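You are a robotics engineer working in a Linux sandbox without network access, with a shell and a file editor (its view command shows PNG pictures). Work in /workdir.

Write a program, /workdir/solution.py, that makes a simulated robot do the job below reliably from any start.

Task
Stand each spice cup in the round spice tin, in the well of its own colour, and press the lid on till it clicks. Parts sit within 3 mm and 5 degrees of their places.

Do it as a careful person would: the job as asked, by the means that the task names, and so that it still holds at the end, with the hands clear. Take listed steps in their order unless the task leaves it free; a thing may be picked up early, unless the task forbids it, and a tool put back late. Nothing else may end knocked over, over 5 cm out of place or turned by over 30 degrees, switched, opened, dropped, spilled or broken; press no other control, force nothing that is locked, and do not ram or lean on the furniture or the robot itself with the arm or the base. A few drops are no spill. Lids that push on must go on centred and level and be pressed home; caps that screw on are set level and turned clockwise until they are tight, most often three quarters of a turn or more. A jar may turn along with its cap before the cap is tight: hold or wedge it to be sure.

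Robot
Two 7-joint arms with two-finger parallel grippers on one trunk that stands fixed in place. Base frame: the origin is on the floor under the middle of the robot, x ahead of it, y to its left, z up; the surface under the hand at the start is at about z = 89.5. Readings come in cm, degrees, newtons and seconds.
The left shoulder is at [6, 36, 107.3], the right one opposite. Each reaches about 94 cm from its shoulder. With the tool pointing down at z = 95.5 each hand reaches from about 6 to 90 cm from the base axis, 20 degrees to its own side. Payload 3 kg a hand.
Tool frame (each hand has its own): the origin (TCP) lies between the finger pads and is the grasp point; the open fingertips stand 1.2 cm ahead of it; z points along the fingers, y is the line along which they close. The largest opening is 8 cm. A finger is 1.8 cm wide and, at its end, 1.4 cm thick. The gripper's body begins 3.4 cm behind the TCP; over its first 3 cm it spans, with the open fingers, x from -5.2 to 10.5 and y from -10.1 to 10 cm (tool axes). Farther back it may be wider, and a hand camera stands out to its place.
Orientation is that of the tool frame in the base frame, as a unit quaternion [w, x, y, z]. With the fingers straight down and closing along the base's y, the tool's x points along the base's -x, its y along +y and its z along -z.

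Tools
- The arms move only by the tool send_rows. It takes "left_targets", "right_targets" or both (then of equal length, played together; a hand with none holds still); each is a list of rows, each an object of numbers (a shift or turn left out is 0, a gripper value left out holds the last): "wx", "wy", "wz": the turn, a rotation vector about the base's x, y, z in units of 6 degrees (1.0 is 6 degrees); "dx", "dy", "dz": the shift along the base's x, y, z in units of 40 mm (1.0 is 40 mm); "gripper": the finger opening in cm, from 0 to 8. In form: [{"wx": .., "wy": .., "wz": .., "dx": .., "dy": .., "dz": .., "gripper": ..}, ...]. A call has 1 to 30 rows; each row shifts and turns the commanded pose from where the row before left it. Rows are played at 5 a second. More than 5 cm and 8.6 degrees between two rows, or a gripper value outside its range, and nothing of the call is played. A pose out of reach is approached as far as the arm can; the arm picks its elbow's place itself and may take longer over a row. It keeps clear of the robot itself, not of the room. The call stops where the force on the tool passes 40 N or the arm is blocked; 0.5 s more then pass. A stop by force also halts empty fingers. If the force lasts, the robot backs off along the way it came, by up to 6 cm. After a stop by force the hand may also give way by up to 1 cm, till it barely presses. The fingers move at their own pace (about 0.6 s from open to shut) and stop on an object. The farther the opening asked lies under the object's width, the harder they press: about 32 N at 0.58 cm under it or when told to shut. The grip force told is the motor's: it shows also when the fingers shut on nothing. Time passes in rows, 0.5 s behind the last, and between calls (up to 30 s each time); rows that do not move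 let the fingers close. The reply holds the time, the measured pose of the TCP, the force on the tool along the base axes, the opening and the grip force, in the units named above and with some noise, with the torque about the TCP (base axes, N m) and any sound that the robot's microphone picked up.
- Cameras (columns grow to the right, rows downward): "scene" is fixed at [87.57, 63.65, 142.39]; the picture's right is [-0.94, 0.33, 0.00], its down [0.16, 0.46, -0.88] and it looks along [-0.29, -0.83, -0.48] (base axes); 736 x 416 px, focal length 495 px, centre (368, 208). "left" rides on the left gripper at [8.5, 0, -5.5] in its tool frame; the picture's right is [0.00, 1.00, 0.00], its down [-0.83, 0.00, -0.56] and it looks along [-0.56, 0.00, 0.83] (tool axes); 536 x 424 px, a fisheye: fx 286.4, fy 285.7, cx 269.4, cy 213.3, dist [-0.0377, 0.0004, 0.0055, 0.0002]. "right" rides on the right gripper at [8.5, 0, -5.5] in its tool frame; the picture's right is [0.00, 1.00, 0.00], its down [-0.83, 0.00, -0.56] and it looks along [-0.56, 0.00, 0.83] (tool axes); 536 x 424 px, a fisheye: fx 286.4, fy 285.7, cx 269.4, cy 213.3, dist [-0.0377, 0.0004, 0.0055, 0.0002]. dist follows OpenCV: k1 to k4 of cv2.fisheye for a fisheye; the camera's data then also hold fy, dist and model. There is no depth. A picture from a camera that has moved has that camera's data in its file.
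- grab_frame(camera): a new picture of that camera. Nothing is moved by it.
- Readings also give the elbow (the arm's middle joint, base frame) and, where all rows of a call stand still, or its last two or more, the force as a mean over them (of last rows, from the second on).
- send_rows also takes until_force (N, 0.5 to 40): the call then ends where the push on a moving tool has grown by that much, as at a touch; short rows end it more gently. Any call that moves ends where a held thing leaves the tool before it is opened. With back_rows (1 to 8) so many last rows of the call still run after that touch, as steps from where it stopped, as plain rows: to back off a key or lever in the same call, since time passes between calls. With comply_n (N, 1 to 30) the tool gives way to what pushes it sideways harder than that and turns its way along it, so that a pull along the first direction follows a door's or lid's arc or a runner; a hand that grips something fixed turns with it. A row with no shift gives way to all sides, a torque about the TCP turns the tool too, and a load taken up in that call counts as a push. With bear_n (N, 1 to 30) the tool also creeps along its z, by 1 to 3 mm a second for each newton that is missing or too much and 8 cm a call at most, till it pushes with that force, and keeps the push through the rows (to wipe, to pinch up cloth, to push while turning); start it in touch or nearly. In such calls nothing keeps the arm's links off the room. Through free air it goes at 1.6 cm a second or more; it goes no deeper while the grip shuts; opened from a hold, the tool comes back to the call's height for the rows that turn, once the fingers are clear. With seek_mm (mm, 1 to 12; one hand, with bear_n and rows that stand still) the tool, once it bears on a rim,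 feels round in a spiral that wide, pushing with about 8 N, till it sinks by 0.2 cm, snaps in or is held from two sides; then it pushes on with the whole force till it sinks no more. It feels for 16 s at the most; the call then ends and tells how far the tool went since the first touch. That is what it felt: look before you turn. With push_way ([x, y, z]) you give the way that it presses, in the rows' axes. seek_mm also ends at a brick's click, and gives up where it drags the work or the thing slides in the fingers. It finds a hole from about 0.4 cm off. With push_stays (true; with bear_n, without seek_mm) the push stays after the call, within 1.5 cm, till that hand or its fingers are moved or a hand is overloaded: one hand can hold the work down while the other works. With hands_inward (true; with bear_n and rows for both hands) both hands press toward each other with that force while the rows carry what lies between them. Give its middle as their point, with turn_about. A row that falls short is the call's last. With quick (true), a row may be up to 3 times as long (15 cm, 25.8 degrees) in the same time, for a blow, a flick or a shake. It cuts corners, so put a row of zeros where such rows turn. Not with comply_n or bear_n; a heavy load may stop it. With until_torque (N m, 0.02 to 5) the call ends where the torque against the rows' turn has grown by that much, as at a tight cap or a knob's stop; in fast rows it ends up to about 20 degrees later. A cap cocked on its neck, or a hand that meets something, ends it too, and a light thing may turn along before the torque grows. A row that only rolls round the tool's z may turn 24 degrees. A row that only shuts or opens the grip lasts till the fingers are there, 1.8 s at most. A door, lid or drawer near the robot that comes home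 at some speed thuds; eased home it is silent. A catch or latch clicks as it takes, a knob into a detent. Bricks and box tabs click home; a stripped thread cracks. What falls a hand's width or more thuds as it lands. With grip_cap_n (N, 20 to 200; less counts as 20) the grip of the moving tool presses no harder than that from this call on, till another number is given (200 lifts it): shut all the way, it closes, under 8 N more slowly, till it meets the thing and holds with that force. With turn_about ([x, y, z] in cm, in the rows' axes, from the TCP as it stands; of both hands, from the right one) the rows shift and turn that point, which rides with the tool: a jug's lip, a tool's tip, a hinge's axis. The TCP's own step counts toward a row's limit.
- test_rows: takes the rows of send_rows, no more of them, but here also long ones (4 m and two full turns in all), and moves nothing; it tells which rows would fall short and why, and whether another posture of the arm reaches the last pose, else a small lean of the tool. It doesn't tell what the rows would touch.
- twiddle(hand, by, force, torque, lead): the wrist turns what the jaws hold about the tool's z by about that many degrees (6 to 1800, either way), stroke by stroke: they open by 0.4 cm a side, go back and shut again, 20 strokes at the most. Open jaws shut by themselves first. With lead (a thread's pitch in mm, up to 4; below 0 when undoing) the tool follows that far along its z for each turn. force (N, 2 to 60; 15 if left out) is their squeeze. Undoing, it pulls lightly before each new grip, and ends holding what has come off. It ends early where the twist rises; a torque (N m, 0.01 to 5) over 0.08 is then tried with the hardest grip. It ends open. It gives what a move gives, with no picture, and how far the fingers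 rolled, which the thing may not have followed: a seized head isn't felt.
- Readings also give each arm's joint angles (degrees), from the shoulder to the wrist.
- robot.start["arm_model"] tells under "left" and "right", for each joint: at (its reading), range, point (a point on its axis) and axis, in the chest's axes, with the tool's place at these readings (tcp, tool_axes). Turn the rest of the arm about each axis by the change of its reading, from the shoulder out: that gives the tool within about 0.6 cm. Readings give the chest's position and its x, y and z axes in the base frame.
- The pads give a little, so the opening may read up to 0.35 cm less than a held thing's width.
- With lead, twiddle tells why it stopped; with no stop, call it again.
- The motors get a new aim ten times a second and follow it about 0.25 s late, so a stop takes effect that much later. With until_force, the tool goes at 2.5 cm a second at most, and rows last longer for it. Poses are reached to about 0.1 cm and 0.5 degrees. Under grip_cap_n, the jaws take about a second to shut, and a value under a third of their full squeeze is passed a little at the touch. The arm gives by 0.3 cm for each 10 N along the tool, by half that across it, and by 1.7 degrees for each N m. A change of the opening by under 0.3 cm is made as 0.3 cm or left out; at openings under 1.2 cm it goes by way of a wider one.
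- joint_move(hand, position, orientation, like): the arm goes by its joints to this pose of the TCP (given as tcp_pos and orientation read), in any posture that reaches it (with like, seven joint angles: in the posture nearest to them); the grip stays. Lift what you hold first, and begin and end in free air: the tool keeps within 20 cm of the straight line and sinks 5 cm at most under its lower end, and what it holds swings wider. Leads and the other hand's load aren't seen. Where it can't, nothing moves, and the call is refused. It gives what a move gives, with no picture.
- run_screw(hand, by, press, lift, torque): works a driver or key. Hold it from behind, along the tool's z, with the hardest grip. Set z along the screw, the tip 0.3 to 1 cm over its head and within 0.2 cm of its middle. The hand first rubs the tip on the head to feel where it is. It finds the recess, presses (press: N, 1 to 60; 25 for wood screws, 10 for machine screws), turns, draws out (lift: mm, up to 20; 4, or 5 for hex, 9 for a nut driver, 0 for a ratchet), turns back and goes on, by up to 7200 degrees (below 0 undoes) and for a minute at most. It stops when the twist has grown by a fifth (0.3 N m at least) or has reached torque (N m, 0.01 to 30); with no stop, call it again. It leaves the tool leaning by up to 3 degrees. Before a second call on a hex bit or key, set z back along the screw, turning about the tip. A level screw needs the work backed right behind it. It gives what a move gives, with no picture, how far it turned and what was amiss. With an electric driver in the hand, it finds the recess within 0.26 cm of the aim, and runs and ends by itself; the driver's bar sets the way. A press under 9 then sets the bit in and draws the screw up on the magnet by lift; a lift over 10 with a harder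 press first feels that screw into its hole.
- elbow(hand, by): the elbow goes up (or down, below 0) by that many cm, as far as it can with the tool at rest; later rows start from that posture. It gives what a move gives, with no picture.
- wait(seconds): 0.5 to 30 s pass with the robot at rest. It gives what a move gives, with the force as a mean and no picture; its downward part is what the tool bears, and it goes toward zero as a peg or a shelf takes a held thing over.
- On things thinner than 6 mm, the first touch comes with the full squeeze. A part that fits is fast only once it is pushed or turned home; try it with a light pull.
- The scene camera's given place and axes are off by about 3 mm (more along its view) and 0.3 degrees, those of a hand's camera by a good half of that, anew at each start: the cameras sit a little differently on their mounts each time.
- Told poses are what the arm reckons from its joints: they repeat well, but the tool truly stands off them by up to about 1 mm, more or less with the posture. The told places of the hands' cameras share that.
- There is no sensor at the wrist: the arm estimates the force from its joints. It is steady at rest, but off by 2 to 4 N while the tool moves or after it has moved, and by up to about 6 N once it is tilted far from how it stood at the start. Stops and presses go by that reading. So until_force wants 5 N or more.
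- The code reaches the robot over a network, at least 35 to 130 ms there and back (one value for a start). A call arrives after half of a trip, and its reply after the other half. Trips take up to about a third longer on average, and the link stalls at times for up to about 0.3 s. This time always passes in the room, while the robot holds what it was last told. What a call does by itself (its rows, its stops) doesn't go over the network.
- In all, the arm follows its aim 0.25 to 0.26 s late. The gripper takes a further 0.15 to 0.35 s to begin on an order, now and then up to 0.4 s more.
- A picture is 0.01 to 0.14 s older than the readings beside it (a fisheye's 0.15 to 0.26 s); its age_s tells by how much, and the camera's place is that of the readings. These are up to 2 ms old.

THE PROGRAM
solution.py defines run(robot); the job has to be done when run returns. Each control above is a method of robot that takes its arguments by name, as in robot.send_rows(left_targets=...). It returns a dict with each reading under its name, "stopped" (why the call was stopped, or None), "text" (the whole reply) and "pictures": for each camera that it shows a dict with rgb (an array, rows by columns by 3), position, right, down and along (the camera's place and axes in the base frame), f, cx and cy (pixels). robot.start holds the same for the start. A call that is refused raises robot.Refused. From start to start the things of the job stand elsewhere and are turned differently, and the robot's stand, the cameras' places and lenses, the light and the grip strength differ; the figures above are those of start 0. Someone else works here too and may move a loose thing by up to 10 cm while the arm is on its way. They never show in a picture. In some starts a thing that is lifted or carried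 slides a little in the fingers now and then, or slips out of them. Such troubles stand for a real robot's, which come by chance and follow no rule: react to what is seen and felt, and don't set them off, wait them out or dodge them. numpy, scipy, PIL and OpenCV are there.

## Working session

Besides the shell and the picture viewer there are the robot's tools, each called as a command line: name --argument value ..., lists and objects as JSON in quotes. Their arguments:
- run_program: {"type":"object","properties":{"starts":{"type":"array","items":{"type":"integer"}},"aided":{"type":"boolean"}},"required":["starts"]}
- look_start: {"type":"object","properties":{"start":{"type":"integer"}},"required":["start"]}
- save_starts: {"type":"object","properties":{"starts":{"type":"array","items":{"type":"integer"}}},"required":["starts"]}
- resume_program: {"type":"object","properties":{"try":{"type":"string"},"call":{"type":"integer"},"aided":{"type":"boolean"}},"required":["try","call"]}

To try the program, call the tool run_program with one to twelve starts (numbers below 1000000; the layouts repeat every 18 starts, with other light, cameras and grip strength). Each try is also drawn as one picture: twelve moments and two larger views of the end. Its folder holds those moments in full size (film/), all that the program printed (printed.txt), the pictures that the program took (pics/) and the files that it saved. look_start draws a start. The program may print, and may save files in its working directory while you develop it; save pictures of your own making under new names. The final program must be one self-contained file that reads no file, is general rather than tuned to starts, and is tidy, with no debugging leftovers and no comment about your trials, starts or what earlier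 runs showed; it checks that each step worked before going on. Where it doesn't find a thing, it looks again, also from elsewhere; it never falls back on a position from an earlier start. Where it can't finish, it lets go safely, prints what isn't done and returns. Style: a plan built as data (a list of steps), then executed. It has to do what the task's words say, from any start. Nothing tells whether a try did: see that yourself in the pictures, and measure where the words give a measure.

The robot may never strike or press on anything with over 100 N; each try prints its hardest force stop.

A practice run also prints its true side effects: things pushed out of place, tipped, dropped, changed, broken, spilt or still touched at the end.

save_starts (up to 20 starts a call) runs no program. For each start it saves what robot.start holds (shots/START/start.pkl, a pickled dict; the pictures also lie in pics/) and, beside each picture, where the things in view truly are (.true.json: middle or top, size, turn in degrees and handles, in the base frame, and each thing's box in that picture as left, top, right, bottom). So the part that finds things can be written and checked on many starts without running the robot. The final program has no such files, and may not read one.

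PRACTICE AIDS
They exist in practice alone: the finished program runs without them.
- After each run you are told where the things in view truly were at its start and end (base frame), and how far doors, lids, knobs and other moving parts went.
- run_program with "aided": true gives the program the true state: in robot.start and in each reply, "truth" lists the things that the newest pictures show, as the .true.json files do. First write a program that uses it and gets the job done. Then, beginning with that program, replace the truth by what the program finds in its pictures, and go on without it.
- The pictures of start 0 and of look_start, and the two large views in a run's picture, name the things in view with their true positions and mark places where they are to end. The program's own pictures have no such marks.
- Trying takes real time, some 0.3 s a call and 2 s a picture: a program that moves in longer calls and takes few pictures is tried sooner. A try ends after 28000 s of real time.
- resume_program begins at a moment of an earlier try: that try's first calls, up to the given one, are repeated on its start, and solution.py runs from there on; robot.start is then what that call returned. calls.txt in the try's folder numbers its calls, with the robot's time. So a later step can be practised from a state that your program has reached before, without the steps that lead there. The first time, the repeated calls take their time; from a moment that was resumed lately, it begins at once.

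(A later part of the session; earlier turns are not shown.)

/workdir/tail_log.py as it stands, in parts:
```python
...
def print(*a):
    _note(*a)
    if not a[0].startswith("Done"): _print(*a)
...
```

```bash
cd /workdir && cat src/c_arms.py src/d_room.py
```

```text
# ---------------------------------------------------------------- the arms

DOWN = np.diag([-1.0, 1.0, -1.0])
SHOULDERS = {hand: np.array([6, 36 * side, 107.3]) for hand, side in SIDE.items()}
WRIST_BACK, WRIST_ASIDE, WRIST_REACH = 20.7, 8.8, 70.8
ROLL_RANGE = 135                                   # the last joint's travel to either side of its middle
STILL = [{"dx": 0.0}] * 3                          # rows in which the arm settles


def tool_rot(yaw, tilt=0.0):
    """Fingers down, leaning by tilt away from the camera, which is on the robot's side at yaw 0."""
    return turn(yaw * UP) @ turn([0, -tilt, 0]) @ DOWN


def middle_yaw(hand, pos):
    return azimuth(pos - SHOULDERS[hand]) - 45 * SIDE[hand]


def yaw_of(hand, pose):
    """The tool's yaw, counted so that it never passes the stop of the last joint."""
    middle = middle_yaw(hand, pose.pos)
    return middle + (azimuth(pose.rot[:, 1]) - middle + 90) % 360 - 180


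def in_reach(hand, pose):
    x, y, z = pose.local(SHOULDERS[hand])
    return (np.hypot(np.hypot(x, y) - WRIST_ASIDE, z + WRIST_BACK) < WRIST_REACH
            and abs(yaw_of(hand, pose) - middle_yaw(hand, pose.pos)) < ROLL_RANGE)


def straight_path(hand, start, goal, stride):
    """Poses from start to goal, in steps of at most `stride` that begin and end gently."""
    yaws = yaw_of(hand, start), yaw_of(hand, goal)
    first, last = (turn(-yaw * UP) @ pose.rot for yaw, pose in zip(yaws, (start, goal)))
    lean = rotvec(last @ first.T)
    needed = max(np.linalg.norm(goal.pos - start.pos) / stride, np.hypot(yaws[1] - yaws[0], np.linalg.norm(lean)) / 8)
    count = np.arange(1, int(needed) + 4)
    steps = np.minimum(np.minimum(count, count[::-1]), 3)
    return [Pose(start.pos + s * (goal.pos - start.pos),
                 turn(np.interp(s, (0, 1), yaws) * UP) @ turn(s * lean) @ first)
            for s in np.r_[0, steps.cumsum()] / steps.sum()]


class Arms:
    """Both arms, with their newest readings."""

    def __init__(self, robot):
        self.robot, self.readings = robot, robot.start
        self.sounds = []

    def tool(self, hand):
        w, x, y, z = self.readings[f"{hand}_orientation"]
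        return Pose(np.array(self.readings[f"{hand}_tcp_pos"], float), Rotation.from_quat([x, y, z, w]).as_matrix())

    def width(self, hand):
        return self.readings[f"{hand}_width"]

    def view(self, hand, picture):
        return View(picture, self.tool(hand), self.width(hand))

    def look(self, hand):
        return self.view(hand, self.robot.grab_frame(camera=hand)["pictures"][hand])

    def send(self, hand, rows, **options):
        """Play rows; returns why they were stopped, if they were."""
        for first in range(0, len(rows), 30):
            try:
                self.readings = self.robot.send_rows(**{f"{hand}_targets": rows[first:first + 30]}, **options)
            except self.robot.Refused as refusal:
                raise Setback(f"the robot refused a move ({refusal})") from None
            self.sounds += [line for line in self.readings["text"].splitlines() if line.startswith("heard")]
            if self.readings["stopped"]:
                return self.readings["stopped"]
        return None

    def rows(self, hand, goals, stride):
        rows, start = [], self.tool(hand)
        for goal in goals:
            path = straight_path(hand, start, goal, stride)
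            for a, b in zip(path, path[1:]):
                values = *((b.pos - a.pos) / 4), *(rotvec(b.rot @ a.rot.T) / 6)
                rows.append(dict(zip(("dx", "dy", "dz", "wx", "wy", "wz"), map(float, values))))
            start = goal
        return rows

    def go(self, hand, *goals, stride=3.5):
        """Through free air, by way of some poses to the last, and come to rest there."""
        for _ in range(2):
            stopped = self.send(hand, self.rows(hand, goals, stride) + STILL)
            if stopped:
                raise Setback(stopped.split(";")[0])
            goals, tool = goals[-1:], self.tool(hand)
            if np.linalg.norm(tool.pos - goals[0].pos) < 0.4 and np.linalg.norm(rotvec(tool.rot @ goals[0].rot.T)) < 1.5:
                return
        raise Setback(f"the {hand} arm fell short")

    def feel(self, hand, goal, force=7, stride=0.45):
        """Slowly towards a pose, until something pushes back; returns whether something did."""
        return bool(self.send(hand, self.rows(hand, [goal], stride), until_force=force))

    def grip(self, hand, width):
        self.send(hand, [{"gripper": float(width)}])


# ---------------------------------------------------------------- choosing grasps and ways

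CARRY = 7.3                                        # height above the bench at which a thing's foot is carried
YAWS = np.arange(0, 360, 10)
TILTS = (0, 10, -10, 18, -18, 26, -26, 34, -34, 45, -45, 55, -55, 70, -70, 85, -85)
RELAY_COST, LYING_COST = 3.0, 15.0

Choice = namedtuple("Choice", "cost pose")
Transfer = namedtuple("Transfer", "cost hand grasp placing spot")    # without a spot it ends at the tin
NO_CHOICE = Choice(np.inf, None)
NO_TRANSFER = Transfer(np.inf, None, None, None, None)


def cheapest(options, default):
    return min(options, key=lambda option: option.cost, default=default)


def open_width(thing):
    """The opening with which a knob is approached: narrower where the tin's wall and other knobs are near."""
    return thing.shape.knob_width + (2.1 if thing.bottom < BENCH + 0.25 or thing.name == "lid" else 1.3)


def release_width(thing):
    return thing.shape.knob_width + 0.95


def hover(pose, thing):
    """The pose above one that holds a thing, from which it is approached and at which it is carried."""
    return pose.raised(max(BENCH + CARRY - thing.bottom, 3.5))


def lead_in(pose, thing):
    """The pose from which the fingers move along a thing's axis to its knob."""
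    return Pose(pose.pos + 2.8 * thing.axis, pose.rot)


def grasps(thing, tilt):
    """Tool poses all round the knob. Leaning fingers take it higher, so that their tips stay off the rim."""
    higher = 1.2 * (np.cos(np.radians(tilt)) - 1) + 0.9 * abs(np.sin(np.radians(tilt)))
    return [Pose(thing.knob + higher * thing.axis, swing(UP, thing.axis) @ tool_rot(azimuth(thing.axis) + yaw, tilt))
            for yaw in YAWS]


def in_hand(thing, tool):
    return thing.at(tool.inverse().times(thing.pose))


def carried(held, tool):
    return held.at(tool.times(held.pose))


def placing(held, foot, rot):
    """The tool pose nearest to `rot` at which a held thing stands upright with its foot at this place."""
    if angle_between(rot @ held.axis, UP) > (1.0 if held.name == "lid" else 2.5):
        rot = swing(rot @ held.axis, UP) @ rot
    return Pose(foot - rot @ held.pos, rot)


def laying(held, spot, rot):
    """The tool pose with this orientation at which a held thing, however it hangs, touches down on a spot."""
    thing = carried(held, Pose(np.zeros(3), rot))
    return Pose(spot - [*thing.middle[:2], thing.bottom], rot)


class Room:
    """Where the things stand, and the room that they leave for the hands."""

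    def __init__(self):
        self.things = {}                           # the tin, the lid and the loose cups, as far as they are found
        self.last_places = {}                      # where those that have gone missing were last
        self.clutter = None

    @property
    def tin(self):
        return self.things["tin"]

    def others(self, name):
        return [thing for thing in self.things.values() if thing.name != name]

    def forget(self, name):
        if name != "tin" and name in self.things:
            self.last_places[name] = self.things.pop(name).middle

    def is_seated(self, name):
        return "tin" in self.things and name in self.tin.seated

    def set_seated(self, name, seated):
        """Count a cup as part of the tin, or as a loose thing at its well."""
        if seated:
            self.things.pop(name, None)
        else:
            self.things[name] = standing(name, self.tin.seat(name), SunkCup)
        self.things["tin"] = replace(self.tin, seated=self.tin.seated | {name} if seated else self.tin.seated - {name})

    def distance(self, points, things):
        gaps = self.clutter.distance(points) if self.clutter else np.full(points.shape[:-1], 99.0)
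        for part in (part for thing in things for part in thing.parts):
            near = (apart(points, part.middle) < part.shape.radius + 5) & (points[..., 2] < part.middle[2] + 9)
            gaps[near] = np.minimum(gaps[near], part.distance(points[near]))
        return gaps

    def gaps(self, poses, width, name=None, load=None):
        """For each tool pose, how much room the hand and its load have; the thing `name` may be touched."""
        points = np.vstack([BODY, fingers(width)] + ([load.shell] if load else []))
        points = np.stack([pose.apply(points) for pose in poses])
        gaps = np.minimum(self.distance(points, self.others(name)), points[..., 2] - BENCH)
        body, tips = gaps[:, :len(BODY)].min(1), gaps[:, len(BODY):].min(1)
        return np.minimum((body - 0.5) / 1.6, tips)     # the body's shape is known less well

    def choose(self, hand, poses, thing, width, yaw=None):
        """The tool pose, for taking or leaving a thing, that has most room and suits the arm best."""
        poses = [pose for pose in poses if in_reach(hand, pose) and in_reach(hand, hover(pose, thing))
                 and thing.distance(pose.apply(BODY)).min() > 0.5]
        if not poses:
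            return NO_CHOICE
        ways = [poses, [lead_in(pose, thing) for pose in poses], [pose.raised(4) for pose in poses]]
        gaps = np.min([self.gaps(way, width, thing.name) for way in ways], 0)
        yaws = np.array([yaw_of(hand, pose) for pose in poses])
        costs = (1.8 * np.maximum(1 - gaps, 0) ** 2 + ((yaws - middle_yaw(hand, thing.pos) - 25 * SIDE[hand]) / 130) ** 2
                 + (0 if yaw is None else abs(yaws - yaw) / 150))
        return cheapest((Choice(cost, pose) for cost, pose, gap in zip(costs, poses, gaps) if gap > 0.1), NO_CHOICE)

    def choose_placing(self, hand, held, foot, yaw=None):
        level = swing(DOWN @ held.axis, UP) @ DOWN if angle_between(DOWN @ held.axis, UP) > 2.5 else DOWN
        poses = [placing(held, foot, turn(angle * UP) @ level) for angle in YAWS]
        return self.choose(hand, poses, standing(held.name, foot), release_width(held), yaw)

    def choose_laying(self, hand, held, spot, yaw=None):
        """A way to leave a held thing on a spot: upright if that can be done, else as it hangs."""
        upright = self.choose_placing(hand, held, spot, yaw)
        if upright.pose:
            return upright
        poses = [laying(held, spot, tool_rot(angle)) for angle in YAWS]
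        choices = [self.choose(hand, [pose], carried(held, pose), release_width(held), yaw) for pose in poses]
        best = cheapest(choices, NO_CHOICE)
        return best._replace(cost=best.cost + LYING_COST)

    def choose_transfer(self, thing, spot=None):
        """The best hand and grasp to bring a thing to a spot on the bench, or else to its seat in the tin."""
        best = NO_TRANSFER
        for tilt in TILTS:
            for hand in HANDS:
                cost = (tilt / 10) ** 2 * (0.6 if spot is None else 0.15) + 0.3 * HANDS.index(hand)
                if cost >= best.cost:
                    continue
                grasp = self.choose(hand, grasps(thing, tilt), thing, open_width(thing))
                if grasp.pose:
                    held, yaw = in_hand(thing, grasp.pose), yaw_of(hand, grasp.pose)
                    place = (self.choose_placing(hand, held, self.tin.seat(thing.name), yaw) if spot is None
                             else self.choose_laying(hand, held, spot, yaw))
                    transfer = Transfer(cost + grasp.cost + place.cost, hand, grasp.pose, place.pose, spot)
                    best = cheapest([best, transfer], best)
        return best

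    def free_spots(self, thing, near, count=10):
        """Places on the bench with room for a thing, the nearest to `near` first."""
        radius, cells = thing.shape.radius, self.clutter.PLAN
        inland = ndimage.distance_transform_edt(self.clutter.top) - radius
        room = np.min([self.clutter.distance(cells + UP)]
                      + [apart(cells, other.pos) - other.shape.radius for other in self.others(thing.name)], 0) - radius
        costs = np.where((inland > 0) & (room > 1.5), apart(cells, near) + 3 * np.maximum(5 - room, 0), np.inf)
        for _ in range(count):
            if np.isfinite(costs.min()):
                spot = cells[np.unravel_index(costs.argmin(), costs.shape)]
                costs[apart(cells, spot) < 6] = np.inf
                yield spot

    def choose_next_move(self, thing):
        """Straight to its seat if that goes well; if not, first to a spot from which it does."""
        covers_tin = thing.name == "lid" and not thing.stands_on_bench
        direct = NO_TRANSFER if covers_tin else self.choose_transfer(thing)
        if direct.cost < RELAY_COST + 2:
            return direct
        for spot in self.free_spots(thing, np.array([self.tin.pos[0] - 5, 0, BENCH])):
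            first = self.choose_transfer(thing, spot)
            if first.cost + RELAY_COST < direct.cost:
                second = self.choose_transfer(standing(thing.name, spot))
                if first.cost + RELAY_COST + second.cost < direct.cost:
                    return first
        if direct.hand is None:
            self.forget(thing.name)
            raise Setback("no grasp has room enough")
        return direct

    def route(self, hand, start, goal, width, load):
        """Poses by way of which the hand gets to a goal: straight if there is room, else drawn back and up."""
        needed = min(1.0, self.gaps([start, goal], width, load=load).min() - 0.2)
        options = []
        for back, rise in (0, 0), (4, 0), (0, 3), (8, 3), (14, 8), (22, 12):
            ends = [Pose(pose.pos + back * unit((SHOULDERS[hand] - pose.pos) * [1, 1, 0]) + rise * UP, pose.rot)
                    for pose in (start, goal)] if back or rise else []
            poses = [start, *ends, goal]
            path = [pose for a, b in zip(poses, poses[1:]) for pose in straight_path(hand, a, b, 1.5)]
            lack = needed - self.gaps(path, width, load=load).min()
            options.append(Choice(max(lack, 0) + 0.1 * sum(not in_reach(hand, pose) for pose in path[3:-3]), poses[1:]))
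            if options[-1].cost == 0:
                break
        return cheapest(options, NO_CHOICE).pose
```

```bash
cd /workdir && cat src/e_job.py
```

```text
# ---------------------------------------------------------------- the job

def lookout(hand, x, y, z, yaw=0):
    return hand, Pose(np.array([x, y, z], float), tool_rot(yaw))


def lookouts_round(spot, preferred):
    """Three places above a spot from which a hand's camera sees it from different sides."""
    hand = min(HANDS, key=lambda hand: apart(spot, SHOULDERS[hand]) - 8 * (hand == preferred))
    x, y, _ = SHOULDERS[hand] + (spot - SHOULDERS[hand]) * min(1, 72 / apart(spot, SHOULDERS[hand]))
    return [lookout(hand, x, y, 112, middle_yaw(hand, spot) + 25 * SIDE[hand] + yaw) for yaw in (70, 0, -70)]


PARKED = dict(lookout(hand, 46, 46 * side, 116) for hand, side in SIDE.items())
SURVEY = [lookout("left", 77, 28, 112, -70), lookout("left", 64, 12, 114),
          lookout("right", 60, -40, 114), lookout("right", 77, -32, 112, 70), lookout("right", 72, -8, 114)]
SEARCH_SPOTS = [np.array([x, y, BENCH]) for x in (60, 80) for y in (-45, -20, 5, 30)]


def label(name):
    return f"{name} cup" if name in CUPS else name


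class Job:
    def __init__(self, robot):
        self.arms, self.room = Arms(robot), Room()
        self.first_views = [self.arms.view(hand, robot.start["pictures"][hand]) for hand in HANDS]
        self.hand = HANDS[0]                       # the hand at work; the other one is parked
        self.held = None                           # what it holds, with the pose in the tool's frame
        self.closed = False

    # ------------------------------------------------ moving and looking

    @property
    def tool(self):
        return self.arms.tool(self.hand)

    def above(self, pose):
        return hover(pose, carried(self.held, pose))

    def is_parked(self, hand):
        return np.linalg.norm(self.arms.tool(hand).pos - PARKED[hand].pos) < 2

    def move(self, hand, goal):
        load = self.held if hand == self.hand else None
        self.arms.go(hand, *self.room.route(hand, self.arms.tool(hand), goal, self.arms.width(hand), load))

    def travel(self, hand, goal):
        """Bring a hand to a pose above the things, with the other hand out of its way."""
        other = HANDS[1 - HANDS.index(hand)]
        if not self.is_parked(other):
            self.move(other, PARKED[other])
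        if not self.held:
            self.hand = hand
        self.move(hand, goal)

    def look(self, hand):
        """A picture from a hand. What the hand holds is measured anew, and then left out of the picture."""
        view = self.arms.look(hand)
        if self.held:
            if hand == self.hand:
                self.check_grip()
                sighting = fit_held(carried(self.held, self.tool), view)
                print("  held", round(sighting.score, 2), self.tool.local(sighting.thing.knob), sighting.thing.axis * 57.3)  # DEBUG
                if sighting.score > 0.4:
                    self.held = in_hand(sighting.thing, self.tool)
            view.clear = view.clear_of([carried(self.held, self.tool)])
        return view

    def has_grip(self):
        return abs(self.arms.width(self.hand) - self.held.shape.knob_width) < 0.45

    def check_grip(self):
        if not self.has_grip():
            raise Setback("the fingers don't hold the knob")

    def believe(self, name, sighting):
        print("  find", name, round(sighting.score, 2), sighting.thing and (sighting.thing.pos, round(sighting.thing.tilt)))  # DEBUG
        if sighting.score >= SURE:
            self.room.things[name] = sighting.thing
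        return sighting.score >= SURE

    def find(self, name, views):
        """Look for a thing in pictures, first where it was, then on the bench; returns whether it was found."""
        known, others = self.room.things.get(name), self.room.others(name)
        if name == "tin":
            sighting = fit_tin(known, views, others) if known else NOT_SEEN
            if sighting.score < 0.7:
                anew = find_tin(views, known.ring, known.seated, others) if known else find_tin(views)
                sighting = best_of([sighting, anew])
        else:
            sighting = fit_again(known, views, others) if known else NOT_SEEN
            if sighting.score < SURE:
                sighting = find_standing(name, views, others)
        return self.believe(name, sighting)

    def search(self, name):
        """Look for a thing from three sides: first at its last place, then all over the bench."""
        room = self.room
        room.forget(name)
        last = room.things[name].pos if name in room.things else room.last_places.get(name, np.mean(SEARCH_SPOTS, 0))
        for spot in sorted([last, *SEARCH_SPOTS], key=partial(apart, last)):
            views = []
            for hand, pose in lookouts_round(spot, self.hand):
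                self.travel(hand, pose)
                views.append(self.look(hand))
            found = self.find("tin", views)
            if name != "tin":
                found = self.believe(name, find_anyhow(name, views, room.others(name), room.tin))
            if found:
                return
        raise Setback(f"the {label(name)} can't be found")

    def locate(self, name, view):
        """Measure a thing in a picture from close by; returns how far it is from where it was thought to be."""
        before = self.room.things[name]
        if not self.find(name, [view]):
            self.search(name)
            return np.inf
        return np.linalg.norm(self.room.things[name].middle - before.middle)

    # ------------------------------------------------ handling

    def open_fingers(self, hand, width):
        if abs(self.arms.width(hand) - width) > 0.3:
            self.arms.grip(hand, width)

    def approach(self, name):
        """Bring the best hand above a thing until a picture from there agrees; returns the transfer."""
        for _ in range(4):
            planned = self.room.things[name]
            transfer = self.room.choose_next_move(planned)
            print("  transfer", name, transfer.hand, round(transfer.cost, 2), transfer.spot, round(yaw_of(transfer.hand, transfer.grasp)), round(yaw_of(transfer.hand, transfer.placing)), round(angle_between(transfer.grasp.rot[:, 2], -UP)), round(angle_between(transfer.placing.rot[:, 2], -UP)))  # DEBUG
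            self.open_fingers(transfer.hand, open_width(planned))
            self.travel(transfer.hand, hover(transfer.grasp, planned))
            if self.locate(name, self.look(transfer.hand)) < 1.0:
                shift = self.room.things[name].knob - planned.knob
                return transfer._replace(grasp=Pose(transfer.grasp.pos + shift, transfer.grasp.rot))
        raise Setback(f"the {label(name)} isn't where it seemed to be")

    def pick(self, name):
        """Take a thing by its knob and lift it; returns the transfer that the grasp was chosen for."""
        transfer = self.approach(name)
        hand, grasp, thing = transfer.hand, transfer.grasp, self.room.things[name]
        self.room.forget(name)
        self.arms.go(hand, lead_in(grasp, thing))
        if self.arms.feel(hand, grasp) and np.linalg.norm(self.tool.pos - grasp.pos) > 0.4:
            raise Setback("the fingers met something on their way to the knob")
        self.arms.grip(hand, 0)
        self.held = in_hand(thing, grasp)
        self.check_grip()
        self.arms.go(hand, self.above(grasp), stride=2)
        self.look(hand)
        return transfer

    def let_go(self):
        """Open the fingers and rise clear of the knob."""
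        thing = carried(self.held, self.tool)
        self.arms.grip(self.hand, release_width(thing))
        self.room.things[thing.name], self.held = thing, None
        self.arms.go(self.hand, hover(self.tool, thing), stride=2)

    def put_down(self, near):
        """Leave the held thing on the nearest spot that the hand can get to and finds bare."""
        hand, name = self.hand, self.held.name
        for spot in self.room.free_spots(self.held, near):
            pose = self.room.choose_laying(hand, self.held, spot, yaw_of(hand, self.tool)).pose
            if pose is None:
                continue
            self.travel(hand, self.above(pose))
            if not looks_bare(self.look(hand), spot, self.held.shape.radius + 0.5):
                continue
            pose = laying(self.held, spot, pose.rot)
            self.arms.go(hand, self.above(pose))
            self.arms.feel(hand, pose.raised(-0.8))
            self.check_grip()
            if self.tool.pos[2] < pose.pos[2] + 1.3:
                upright = carried(self.held, self.tool).tilt < 20
                self.let_go()
                self.room.things[name] = standing(name, spot)
                if not upright:
                    self.room.forget(name)
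                return
            self.arms.go(hand, self.above(pose), stride=2)
        raise Setback("there is no room to put it down")

    def recover(self):
        """After a setback: get the hand up and empty."""
        if self.held and not self.has_grip():
            self.room.last_places[self.held.name] = self.tool.pos
            self.arms.grip(self.hand, release_width(self.held))
            self.held = None
        if self.tool.pos[2] < BENCH + 15:
            self.arms.go(self.hand, self.tool.raised(BENCH + 16 - self.tool.pos[2]), stride=2)
        if self.held:
            self.put_down(self.tool.pos)

    def set_down_here(self):
        """The last resort: lower what the hand holds until it rests on something, and let it go."""
        if self.held:
            name = self.held.name
            self.arms.feel(self.hand, self.tool.raised(BENCH - 0.5 - carried(self.held, self.tool).bottom))
            self.let_go()
            self.room.forget(name)

    # ------------------------------------------------ cups

    def aim_at_well(self):
        """Hold the cup above its well until a picture of both agrees; returns the tool pose that seats it."""
        hand, name = self.hand, self.held.name
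        pose = None
        for _ in range(6):
            if pose is None:
                pose = self.room.choose_placing(hand, self.held, self.room.tin.seat(name), yaw_of(hand, self.tool)).pose
            if pose is None:
                raise Setback("the well can't be reached with this grasp")
            self.travel(hand, self.above(pose))
            self.locate("tin", self.look(hand))
            aim = placing(self.held, self.room.tin.seat(name), pose.rot)
            off, swung = apart(aim.pos, self.tool.pos), np.linalg.norm(rotvec(aim.rot @ self.tool.rot.T))
            if off < 0.6 and swung < 4:
                return aim
            pose = aim if off < 1.5 and swung < 8 else None
        raise Setback("the cup doesn't come to rest above its well")

    def lower_into_well(self):
        """Lower the held cup until it meets the well's floor, or its edge, from which it slides in when let go."""
        for _ in range(3):
            aim = self.aim_at_well()
            self.arms.go(self.hand, self.above(aim).raised(-0.5))
            if not self.arms.feel(self.hand, aim.raised(1.5)):
                self.arms.feel(self.hand, aim.raised(-0.6), stride=0.3)
            self.check_grip()
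            print("  short", self.tool.pos - aim.pos)  # DEBUG
            if self.tool.pos[2] - aim.pos[2] < WELL_TOP - WELL_FLOOR + 0.1:
                return
            self.arms.go(self.hand, self.above(aim), stride=2)
        raise Setback("the cup keeps meeting something above its well")

    def feels_seated(self, name):
        """Touch a cup's knob from above with shut fingers; returns whether it is as low as it should be."""
        cup = standing(name, self.room.tin.seat(name))
        poses = [pose.raised(cup.shape.height - cup.shape.grip_height + FINGERTIP) for pose in grasps(cup, 0)]
        for hand in sorted(HANDS, key=lambda hand: hand != self.hand):
            touch = self.room.choose(hand, poses, cup, 0, yaw_of(hand, self.arms.tool(hand))).pose
            if touch:
                self.travel(hand, hover(touch, cup))
                self.arms.grip(hand, 0)
                self.arms.feel(hand, touch.raised(-0.9))
                error = self.tool.pos[2] - touch.pos[2]
                print("  probe", name, round(error, 2))  # DEBUG
                self.arms.go(hand, hover(touch, cup), stride=2)
                return abs(error) < 0.3
        return False

    def check_seated(self, name, view=None):
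        """Count a cup as seated if a picture shows that clearly, or else if it feels so."""
        self.room.set_seated(name, False)
        if not (view and looks_seated(name, self.room.tin, view) or self.feels_seated(name)):
            self.room.forget(name)
            raise Setback(f"the {label(name)} isn't down in its well")
        self.room.set_seated(name, True)

    # ------------------------------------------------ the lid

    def inspect_tin(self, hand, pose):
        """Measure the tin as the hand that is to bring the lid sees it, and check every cup once more."""
        self.open_fingers(hand, open_width(self.room.things["lid"]))
        for _ in range(2):
            self.travel(hand, Pose(self.room.tin.pos + 14 * UP, pose.rot))
            view = self.look(hand)
            if self.locate("tin", view) < 1.0:
                break
        else:
            raise Setback("the tin isn't where it seemed to be")
        for name in CUPS:
            self.check_seated(name, view)

    def press_lid(self, rot):
        """Set the held lid level over the rim and press until it clicks."""
        hand, seat = self.hand, self.room.tin.seat("lid")
        self.travel(hand, self.above(placing(self.held, seat, rot)))
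        self.look(hand)
        aim = placing(self.held, seat, rot)
        self.arms.go(hand, aim.raised(2.4))
        self.arms.sounds.clear()
        self.arms.feel(hand, aim.raised(-0.5), stride=0.3)
        self.look(hand)
        lid = carried(self.held, self.tool)
        print("  lid at", lid.pos - seat, round(lid.tilt, 1), self.tool.pos - aim.pos)  # DEBUG
        if self.room.tin.offset(lid) > 0.7 or lid.tilt > 2.5:
            raise Setback("the lid doesn't go level over the rim")
        for force in 30, 38:
            self.arms.feel(hand, self.tool.raised(-1.8), force, stride=0.15)
            print("  lid", self.tool.pos - aim.pos, self.arms.sounds)  # DEBUG
            if any("snap" in sound or "click" in sound for sound in self.arms.sounds):
                return
        raise Setback("the lid doesn't click")

    # ------------------------------------------------ the steps

    def survey(self):
        views = list(self.first_views)
        for hand, pose in SURVEY:
            self.travel(hand, pose)
            views.append(self.look(hand))
        if not self.find("tin", views):
            self.search("tin")
        for name in ("lid", *CUPS):
            self.find(name, views)
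        self.room.clutter = Clutter(views, self.room.things.values())

    def seat_cup(self, name):
        """Bring a cup to its well or, where that takes another grasp, first to a better spot."""
        if name not in self.room.things:
            self.search(name)
        if self.room.tin.offset(self.room.things[name]) < 0.35:
            return self.check_seated(name)
        transfer = self.pick(name)
        if transfer.spot is not None:
            return self.put_down(transfer.spot)
        self.lower_into_well()
        self.let_go()
        view = self.look(self.hand)
        self.locate("tin", view)
        self.check_seated(name, view)

    def close_lid(self):
        """Press the lid on or, where it lies awkwardly, first bring it to a better spot."""
        if "lid" not in self.room.things:
            self.search("lid")
        planned = self.room.choose_next_move(self.room.things["lid"])
        if planned.spot is None:
            self.inspect_tin(planned.hand, planned.placing)
        transfer = self.pick("lid")
        if planned.spot is not None or transfer.spot is not None or transfer.hand != planned.hand:
            return self.put_down(self.tool.pos if transfer.spot is None else transfer.spot)
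        self.press_lid(planned.placing.rot)
        self.let_go()
        lid, score = fit_again(self.room.things["lid"], [self.look(self.hand)], [])
        print("  lid seen", round(score, 2), lid.pos - self.room.tin.seat("lid"), round(lid.tilt, 1))  # DEBUG
        if score >= SURE and (self.room.tin.offset(lid) > 0.7 or lid.tilt > 3):
            raise Setback("the lid doesn't sit level on the tin")
        self.closed = True

    def withdraw(self):
        for hand in sorted(HANDS, key=lambda hand: hand != self.hand):
            self.move(hand, PARKED[hand])


# ---------------------------------------------------------------- the plan

Step = namedtuple("Step", "goal action is_done needs", defaults=[()])
ROUNDS, TRIES = 3, 5                               # a step is tried so often before the others get their turn


def make_plan(job):
    """Cups near the tin go first, so that the later ones are carried over a bare bench."""
    room = job.room
    order = sorted(CUPS, key=lambda name: apart(room.things[name].pos, room.tin.pos) if name in room.things else np.inf)
    cups = [Step(f"stand the {name} cup in its well", partial(job.seat_cup, name), partial(room.is_seated, name))
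            for name in order]
    return cups + [Step("press the lid on", job.close_lid, lambda: job.closed, tuple(cups))]


def attempt(goal, action):
    try:
        action()
    except Setback as setback:
        print(f"Trying to {goal}: {setback}.")
        return False
    return True


def execute(job, plan):
    """Keep doing the first step that is open and possible; returns the steps that stay undone."""
    tries = Counter()
    while True:
        undone = [step for step in plan if not step.is_done()]
        ready = [step for step in undone if tries[step] < ROUNDS * TRIES and not set(step.needs) & set(undone)]
        if not ready:
            return undone
        step = min(ready, key=lambda step: tries[step] // TRIES)
        tries[step] += 1
        remedies = [("get the hand clear", job.recover)] * 3 + [("let go", job.set_down_here)]
        for goal, action in [(step.goal, step.action), *remedies]:
            if attempt(goal, action):
                break
        if step.is_done():
            print(f"Done: {step.goal}.")


def run(robot):
    job = Job(robot)
    first = Step("find the tin, its lid and the cups", job.survey, lambda: job.room.clutter is not None)
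    last = Step("take the hands away", job.withdraw, lambda: all(map(job.is_parked, HANDS)))
    undone = execute(job, [first])
    plan = make_plan(job)
    undone += plan if undone else execute(job, plan)
    for step in undone + execute(job, [last]):
        print(f"NOT DONE: {step.goal}.")
```

```bash
cd /workdir && cat t_cases.py t_true.py t_plan.py dev.py mkcases.py showcases.py show.py
```

```text
from dev import *
import sys
from multiprocessing import Pool
RING=('yellow','red','green','white','blue','black','purple')
C=pickle.load(open('cases.pkl','rb'))
def setup(c):
    views=[logview(e) for e in c['entries']]; T=c['truth']; name=c['name']
    tin=Tin('tin',Pose(np.array([*T['tin']['centre'][:2],BENCH]),turn((T['tin']['yaw']+90)*UP)),RING)
    seated=frozenset(n for n in CUPS if n!=name and (n in c['seated'] or n in T and np.linalg.norm(np.array(T[n]['centre'])-tin.seat(n)-2.45*UP)<0.4))
    tin=replace(tin,seated=seated)
    others=[standing(n,[*T[n]['centre'][:2],BENCH]) for n in CUPS+('lid',) if n!=name and n in T and T[n]['tilt']==0 and T[n]['foot_top_z'][0]<89.6]
    if name!='lid': 
        t2=fit_tin(tin,views,others)
        if t2.score>0.5: tin=t2.thing
    return views,tin,[tin]+others
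def one(i):
    c=C[i]; t=c['truth'].get(c['name'])
    if not t: return f'{i} no truth',None,None
    views,tin,others=setup(c); t0=time.time()
    spot=np.array([*views[1].tool.pos[:2],BENCH])
    s=find_anyhow(c['name'],views,others,tin,spot)
    if s.thing is None: return f'{i} none',None,None
    err=np.linalg.norm((s.thing.middle-t['centre'])*[1,1,.4])
    ims=[]
    for v in views:
        u=v.project(np.array(t['centre'])).astype(int); h=55; x0,y0=np.clip(u-h,0,[536-2*h,424-2*h]); ims.append(draw(v,[s.thing],2,(x0,y0,x0+2*h,y0+2*h)))
    cv2.putText(ims[0],str(i),(5,22),0,.7,(255,255,0),2)
    return f"{i:2d} {c['name']:7s} score {s.score:.2f} err {err:.2f} tilt {s.thing.tilt:.0f}/{t['tilt']} {time.time()-t0:.1f}s {'' if err<0.5 and abs(s.thing.tilt-t['tilt'])<15 and s.score>=SURE else '<<<<'}",ims,s.thing
if __name__=='__main__':
    ids=list(map(int,sys.argv[1:])) or range(len(C))
    cv2.setNumThreads(1)
    with Pool(2) as p: R=p.map(one,ids)
    for r in R: print(r[0])
    pickle.dump({i:(r[2].pos,r[2].pose.rot) for i,r in zip(ids,R) if r[2]},open('case_fits.pkl','wb'))
    bad=[im for r in R if r[1] and ('<<' in r[0] or len(sys.argv)>1) for im in r[1]]
    if bad: grid(bad[:36],6,'view/show.png',1)
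from t_cases import *
def truefit(i):
    c=C[i]; t=c['truth'].get(c['name'])
    if not t: return None
    views,tin,others=setup(c); best=[]
    for az in (range(0,360,20) if t['tilt'] else [0]):
        ax=turn(az*UP)@turn([0,t['tilt'],0])@UP
        h=SHAPES[c['name']].height/2
        g=Thing(c['name'],Pose(np.array(t['centre'])-h*ax,swing(UP,ax)))
        best.append(Sighting(g,colour_match(g.name,g.pos[None],ax[None],views)[0]))
    R=[]
    for g,_ in sorted(best,key=lambda s:-s.score)[:4]:
        f,sup=fit_edges(g,views,freedom(0.3,5),others,(8,5,3,2,1.5)); m=colour_match(f.name,f.pos[None],f.axis[None],views,others)[0]
        R.append((np.sqrt(max(m,0)*sup),sup,m,f))
    sc,sup,m,f=max(R,key=lambda r:r[0])
    return f"{i:2d} {c['name']:7s} score {sc:.2f} sup {sup:.2f} col {m:.2f} d {f.middle-t['centre']} tilt {f.tilt:.0f}/{t['tilt']} az {azimuth(f.axis):.0f} yaw {t['yaw']} bottom {f.bottom-BENCH:.2f}",(f.pos,f.pose.rot)
if __name__=='__main__':
    cv2.setNumThreads(1)
    with Pool(2) as p: R=p.map(truefit,range(len(C)))
    for r in R:
        if r: print(r[0])
    pickle.dump({i:r[1] for i,r in enumerate(R) if r},open('true_fits.pkl','wb'))
from t_cl import *
ring=('yellow','red','green','white','blue','black','purple')
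for i in (map(int,sys.argv[1:])):
    T=truth0(i); L=loadlog(f'005_start{i if i in (8,11,3,9) else 9}')
    views=[logview(L[k]) for k in (0,1,3,4,5,7,8)]; T0=truth0(i if i in (8,11,3,9) else 9)
    R=Room(); R.clutter=Clutter(views,[standing(n,[*T0[n]['centre'][:2],BENCH]) for n in ('tin','lid')+CUPS])
    R.things={n:standing(n,[*T[n]['centre'][:2],BENCH]) for n in ('lid',)+CUPS}
    R.things['tin']=Tin('tin',Pose(np.array([*T['tin']['centre'][:2],BENCH]),turn((T['tin']['yaw']+90)*UP)),ring)
    print('==',i,R.tin.pos)
    for n in sorted(CUPS,key=lambda n:apart(R.things[n].pos,SHOULDERS['right']))+['lid']:
        for k in range(3):
            t0=time.time(); t=R.choose_next_move(R.things[n])
            print(f'{n:7s}',R.things[n].pos[:2],t.hand,'%.1f'%t.cost,t.spot,'yaw %.0f %.0f tilt %.0f'%(yaw_of(t.hand,t.grasp),yaw_of(t.hand,t.placing),np.degrees(np.arcsin(-t.grasp.rot[2,0]))),'gap %.1f %.1f'%(R.gaps([t.grasp],3.5,n)[0],R.gaps([t.placing],2.3,n)[0]),'%.1fs'%(time.time()-t0))
            if t.spot is None: break
            R.things[n]=standing(n,t.spot)
        del R.things[n]
        if n!='lid': R.things['tin']=replace(R.tin,seated=R.tin.seated|{n})
import glob, json, pickle, numpy as np, cv2, time
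exec(''.join(open(f).read() for f in sorted(glob.glob('/workdir/src/[a-y]_*.py'))))
from grid import grid
np.set_printoptions(suppress=True,precision=2,linewidth=170)
NAMES=dict(turmeric='yellow',chilli='red',elachi='green',salt='white',jeera='blue',pepper='black',cloves='purple',masala='orange')
def short(n): return {'spice tin':'tin','spice tin lid':'lid'}.get(n) or (NAMES.get(n.split()[0]) if n.endswith(' cup') else None)
def toolpose(st,h):
    q=st[h+'_orientation']; return Pose(np.array(st[h+'_tcp_pos']),Rotation.from_quat([*q[1:],q[0]]).as_matrix())
def mkview(pic,st,c): return View(pic) if c=='scene' else View(pic,toolpose(st,c),st[c+'_width'])
def draw(v,things,S=2,box=None,mask=True,gain=1.3):
    im=v.picture['rgb'].astype(np.float32)*gain
    if mask: im[v.clear==0]=im[v.clear==0]*.7+[50,0,50]
    x0,y0,x1,y1=box or (0,0,im.shape[1],im.shape[0])
    im=np.clip(cv2.resize(im[y0:y1,x0:x1],None,fx=S,fy=S,interpolation=cv2.INTER_CUBIC),0,255).astype(np.uint8)
    for t in things:
        P=t.edges(v.eye)[0]; P=P[v.sees(P,things)]
        for u in (v.project(P)-[x0,y0]+.5)*S-.5: cv2.circle(im,(round(u[0]),round(u[1])),1 if S>1.5 else 0,(0,255,255),-1)
    return im
def loadlog(p):
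    L=pickle.load(open(glob.glob(f'/workdir/runs/{p}*/log.pkl')[0],'rb'))
    for e in L:
        q=e[2]['pictures'][e[1]]
        if q['rgb'].ndim<3: q['rgb']=cv2.imdecode(q['rgb'],1)
    return L
def logview(e): return mkview(e[2]['pictures'][e[1]],e[3],e[1])
# gather (views, truth) for each first search after a drop
from dev import *
import sys,re,os
cases=pickle.load(open('cases.pkl','rb')) if os.path.exists('cases.pkl') else []
for run in sys.argv[1:]:
    L=loadlog(run); lines=open(f'runs/{run}/trace.txt').read().split('\n'); name=None; pics=[]; seated=set()
    for l in lines:
        m=re.match(r'Done: stand the (\w+) cup',l)
        if m: seated.add(m.group(1))
        m=re.match(r'Trying to (?:stand the (\w+) cup|press the (lid)).*(test drop|left the tool)',l)
        if m: name=m.group(1) or m.group(2); pics=[]
        m=re.match(r'\s+\[\d+\] pic (\d+)',l)
        if m and name: pics.append(int(m.group(1)))
        if 'anyhow' in l and name:
            T={}
            for k in pics[-3:]:
                for t in L[k][2].get('truth') or []: T[short(t['name']) or t['name']]=t
            cases.append(dict(run=run,name=name,pics=pics[-3:],entries=[L[k] for k in pics[-3:]],truth=T,seated=set(seated)))
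            t=T.get(name,{}); print(len(cases)-1,run,name,pics[-3:],t.get('centre'),t.get('tilt'),t.get('yaw'),t.get('foot_top_z'),'tin',T.get('tin',{}).get('centre'),T.get('tin',{}).get('yaw')); name=None
pickle.dump(cases,open('cases.pkl','wb'))
from dev import *
import sys
C=pickle.load(open('cases.pkl','rb')); ims=[]
for i in map(int,sys.argv[1:]):
    c=C[i]; t=c['truth'].get(c['name'])
    if not t: continue
    v=logview(c['entries'][1]); u=v.project(np.array(t['centre'])).astype(int); h=70
    im=np.pad(np.clip((v.picture['rgb']/255.)**.7*255,0,255).astype(np.uint8),((h,h),(h,h),(0,0)))[u[1]:u[1]+2*h,u[0]:u[0]+2*h]
    im=cv2.resize(im,(280,280),interpolation=cv2.INTER_CUBIC); cv2.putText(im,f"{i} {c['name']}",(5,22),0,.7,(255,255,0),2); ims.append(im)
grid(ims,5,'view/show.png',1)
from dev import *
import sys
L=loadlog(sys.argv[1]); ims=[]
for k in sys.argv[4:]:
    v=logview(L[int(k)]); im=np.clip((v.picture['rgb']/255.)**.7*255,0,255).astype(np.uint8); im=cv2.resize(im,(536,424)) ; cv2.putText(im,k,(5,25),0,.8,(255,255,0),2); ims.append(im)
grid(ims,int(sys.argv[2]),'view/show.png',float(sys.argv[3]))
```

```bash
cd /workdir && ls runs && cat > t_joints.py <<'E'
import pickle,glob,numpy as np,sys
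np.set_printoptions(suppress=True,precision=0,linewidth=170)
for f in sorted(glob.glob(f'runs/{sys.argv[1]}*/log.pkl')):
    L=pickle.load(open(f,'rb'))
    for h in ('left','right'):
        q=np.array([e[3][h+'_joint angles'] for e in L]); el=np.array([e[3][h+'_elbow'] for e in L])
        print(f[5:-8],h[0],q.min(0),q.max(0),'elbow z',el[:,2].min().round(), 'y',el[:,1].min().round(),el[:,1].max().round())
E
python t_joints.py 007; python t_joints.py 008; grep -h -m3 -i "short" runs/008_start*/trace.txt | cut -c1-300 | head -20
```

```text
002_start0
003_start0
004_start0
005_start11
005_start3
005_start8
005_start9
006_start0
007_start1
007_start10
007_start11
007_start12
007_start2
007_start3
007_start4
007_start5
007_start6
007_start7
007_start8
007_start9
008_start1
008_start2
008_start4
008_start6
007_start1 l [  2. -29. -21.  55. -10.  49. -62.] [ 44.  50.   7. 132.   5.  82.  23.] elbow z 122.0 y 15.0 41.0
007_start1 r [  -3.  -30.  -24.   62.  -12.   45. -101.] [ 36.  44.  16. 132.   7.  86.  57.] elbow z 124.0 y -42.0 -18.0
007_start10 l [  4. -29. -19.  55. -10.  62. -63.] [ 31.  48.   6. 132.   2.  81.  25.] elbow z 122.0 y 25.0 40.0
007_start10 r [-14. -27.  -7.  47. -11.  54. -81.] [ 30.  53.  22. 133.   1.  85.  25.] elbow z 120.0 y -40.0 -21.0
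007_start11 l [  2. -28. -18.  51.  -9.  41. -62.] [ 35.  51.   8. 132.   8.  82.  23.] elbow z 121.0 y 20.0 40.0
007_start11 r [ -3. -30. -40.  52. -13.  25. -74.] [ 70.  55.  18. 132.  15.  85.  45.] elbow z 119.0 y -42.0 -18.0
007_start12 l [  3. -28. -18.  53.  -9.  48. -62.] [ 44.  51.   6. 132.   6.  82.  65.] elbow z 121.0 y 17.0 40.0
007_start12 r [ -3. -27. -18.  50. -10.  41. -69.] [ 35.  54.  17. 132.   3.  85.  65.] elbow z 119.0 y -38.0 -19.0
007_start2 l [  6. -28. -19.  67.  -9.  75. -63.] [ 24.  31.   9. 132.   3.  86.  24.] elbow z 130.0 y 30.0 40.0
007_start2 r [-17. -27. -13.  48.  -9.  51. -92.] [ 35.  55.  18. 132.  20.  85.  52.] elbow z 119.0 y -40.0 -20.0
007_start3 l [  1. -29. -23.  54. -11.  61. -62.] [ 43.  48.  18. 133.   1.  82.  45.] elbow z 122.0 y 16.0 41.0
007_start3 r [ -4. -28. -15.  53. -10.  46. -84.] [ 44.  50.  13. 132.   8.  86.  23.] elbow z 121.0 y -38.0 -15.0
007_start4 l [  0. -27. -14.  65.  -9.  64. -62.] [ 35.  42.  12. 132.   1.  82.  23.] elbow z 125.0 y 19.0 38.0
007_start4 r [-10. -28. -14.  48. -10.  50. -80.] [ 37.  54.  15. 132.  11.  86.  49.] elbow z 120.0 y -39.0 -18.0
007_start5 l [  3. -30. -25.  60. -13.  45. -62.] [ 40.  46.   8. 134.   8.  82.  26.] elbow z 123.0 y 19.0 42.0
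007_start5 r [ -26.  -27.  -11.   53.  -15.   51. -107.] [ 39.  52.  29. 132.   7.  85.  22.] elbow z 120.0 y -39.0 -17.0
007_start6 l [-12. -27. -14.  56. -12.  46. -64.] [ 33.  47.  19. 132.   4.  82.  38.] elbow z 123.0 y 20.0 38.0
007_start6 r [ -7. -27. -13.  62.  -7.  54. -74.] [ 38.  38.  16. 132.   2.  89.  22.] elbow z 127.0 y -38.0 -19.0
007_start7 l [  3. -28. -17.  53.  -8.  45. -62.] [ 41.  49.  12. 132.   6.  82.  23.] elbow z 122.0 y 17.0 39.0
007_start7 r [ -44.  -30.  -13.   62.  -29.   40. -100.] [ 38.  44.  49. 132.  12.  85.  47.] elbow z 125.0 y -40.0 -21.0
007_start8 l [  3. -29. -24.  64. -12.  42. -66.] [ 46.  44.   5. 132.   8.  83.  80.] elbow z 124.0 y 18.0 41.0
007_start8 r [ -3. -38. -53.  55. -25.  44. -76.] [ 75.  59.  11. 132.  32.  88.  93.] elbow z 119.0 y -50.0 -16.0
007_start9 l [ -6. -28. -20.  51. -10.  27. -63.] [ 36.  54.  12. 133.   8.  82.  23.] elbow z 119.0 y 19.0 40.0
007_start9 r [  2. -32. -30.  55. -16.  46. -68.] [ 40.  49.   5. 132.  14.  86.  49.] elbow z 122.0 y -44.0 -19.0
008_start1 l [ -58.  -34.  -51.   57.  -30.    0. -122.] [ 41.  56.  49. 172.  42. 105.  57.] elbow z 119.0 y 23.0 46.0
008_start1 r [  -3.  -53. -145.   62.  -74.   17. -101.] [159.  47.  15. 162.  39.  94.  65.] elbow z 124.0 y -52.0 -15.0
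008_start2 l [ -2. -28. -19.  67. -58.  68. -90.] [ 54.  31.  26. 136.   9. 113.  43.] elbow z 130.0 y 18.0 40.0
008_start2 r [ -26.  -27.  -25.   48.  -58.   40. -110.] [ 40.  56.  39. 132.  74.  87.  54.] elbow z 118.0 y -50.0 -20.0
008_start4 l [-14. -28. -19.  55. -18.  60. -90.] [ 46.  49.  24. 133.  22.  84.  50.] elbow z 122.0 y 17.0 40.0
008_start4 r [-28. -31. -29.  46. -23.  51. -92.] [ 49.  54.  43. 132.  22.  86.  75.] elbow z 119.0 y -44.0 -16.0
008_start6 l [-135.  -72.  -13.   62. -112.   46. -129.] [ 33.  42. 135. 166.  57.  96.  59.] elbow z 123.0 y 13.0 52.0
008_start6 r [  -4.  -48.  -67.   50.  -71.   10. -101.] [ 78.  53.  21. 161.  41.  94.  66.] elbow z 120.0 y -58.0 -10.0
  short [ 0.04  0.01 -0.16]
  short [-0.05  0.02  0.04]
  short [ 0.01 -0.01 -0.01]
  short [ 0.07 -0.    0.02]
  short [0.04 0.05 0.01]
  short [0.02 0.05 3.97]
  short [ 0.03  0.01 -0.04]
  short [0.01 0.01 5.53]
  short [0.02 0.01 5.56]
  short [ 0.02 -0.06  0.05]
  short [-0.03  0.04  0.7 ]
  short [-0.03 -0.03  0.02]
```

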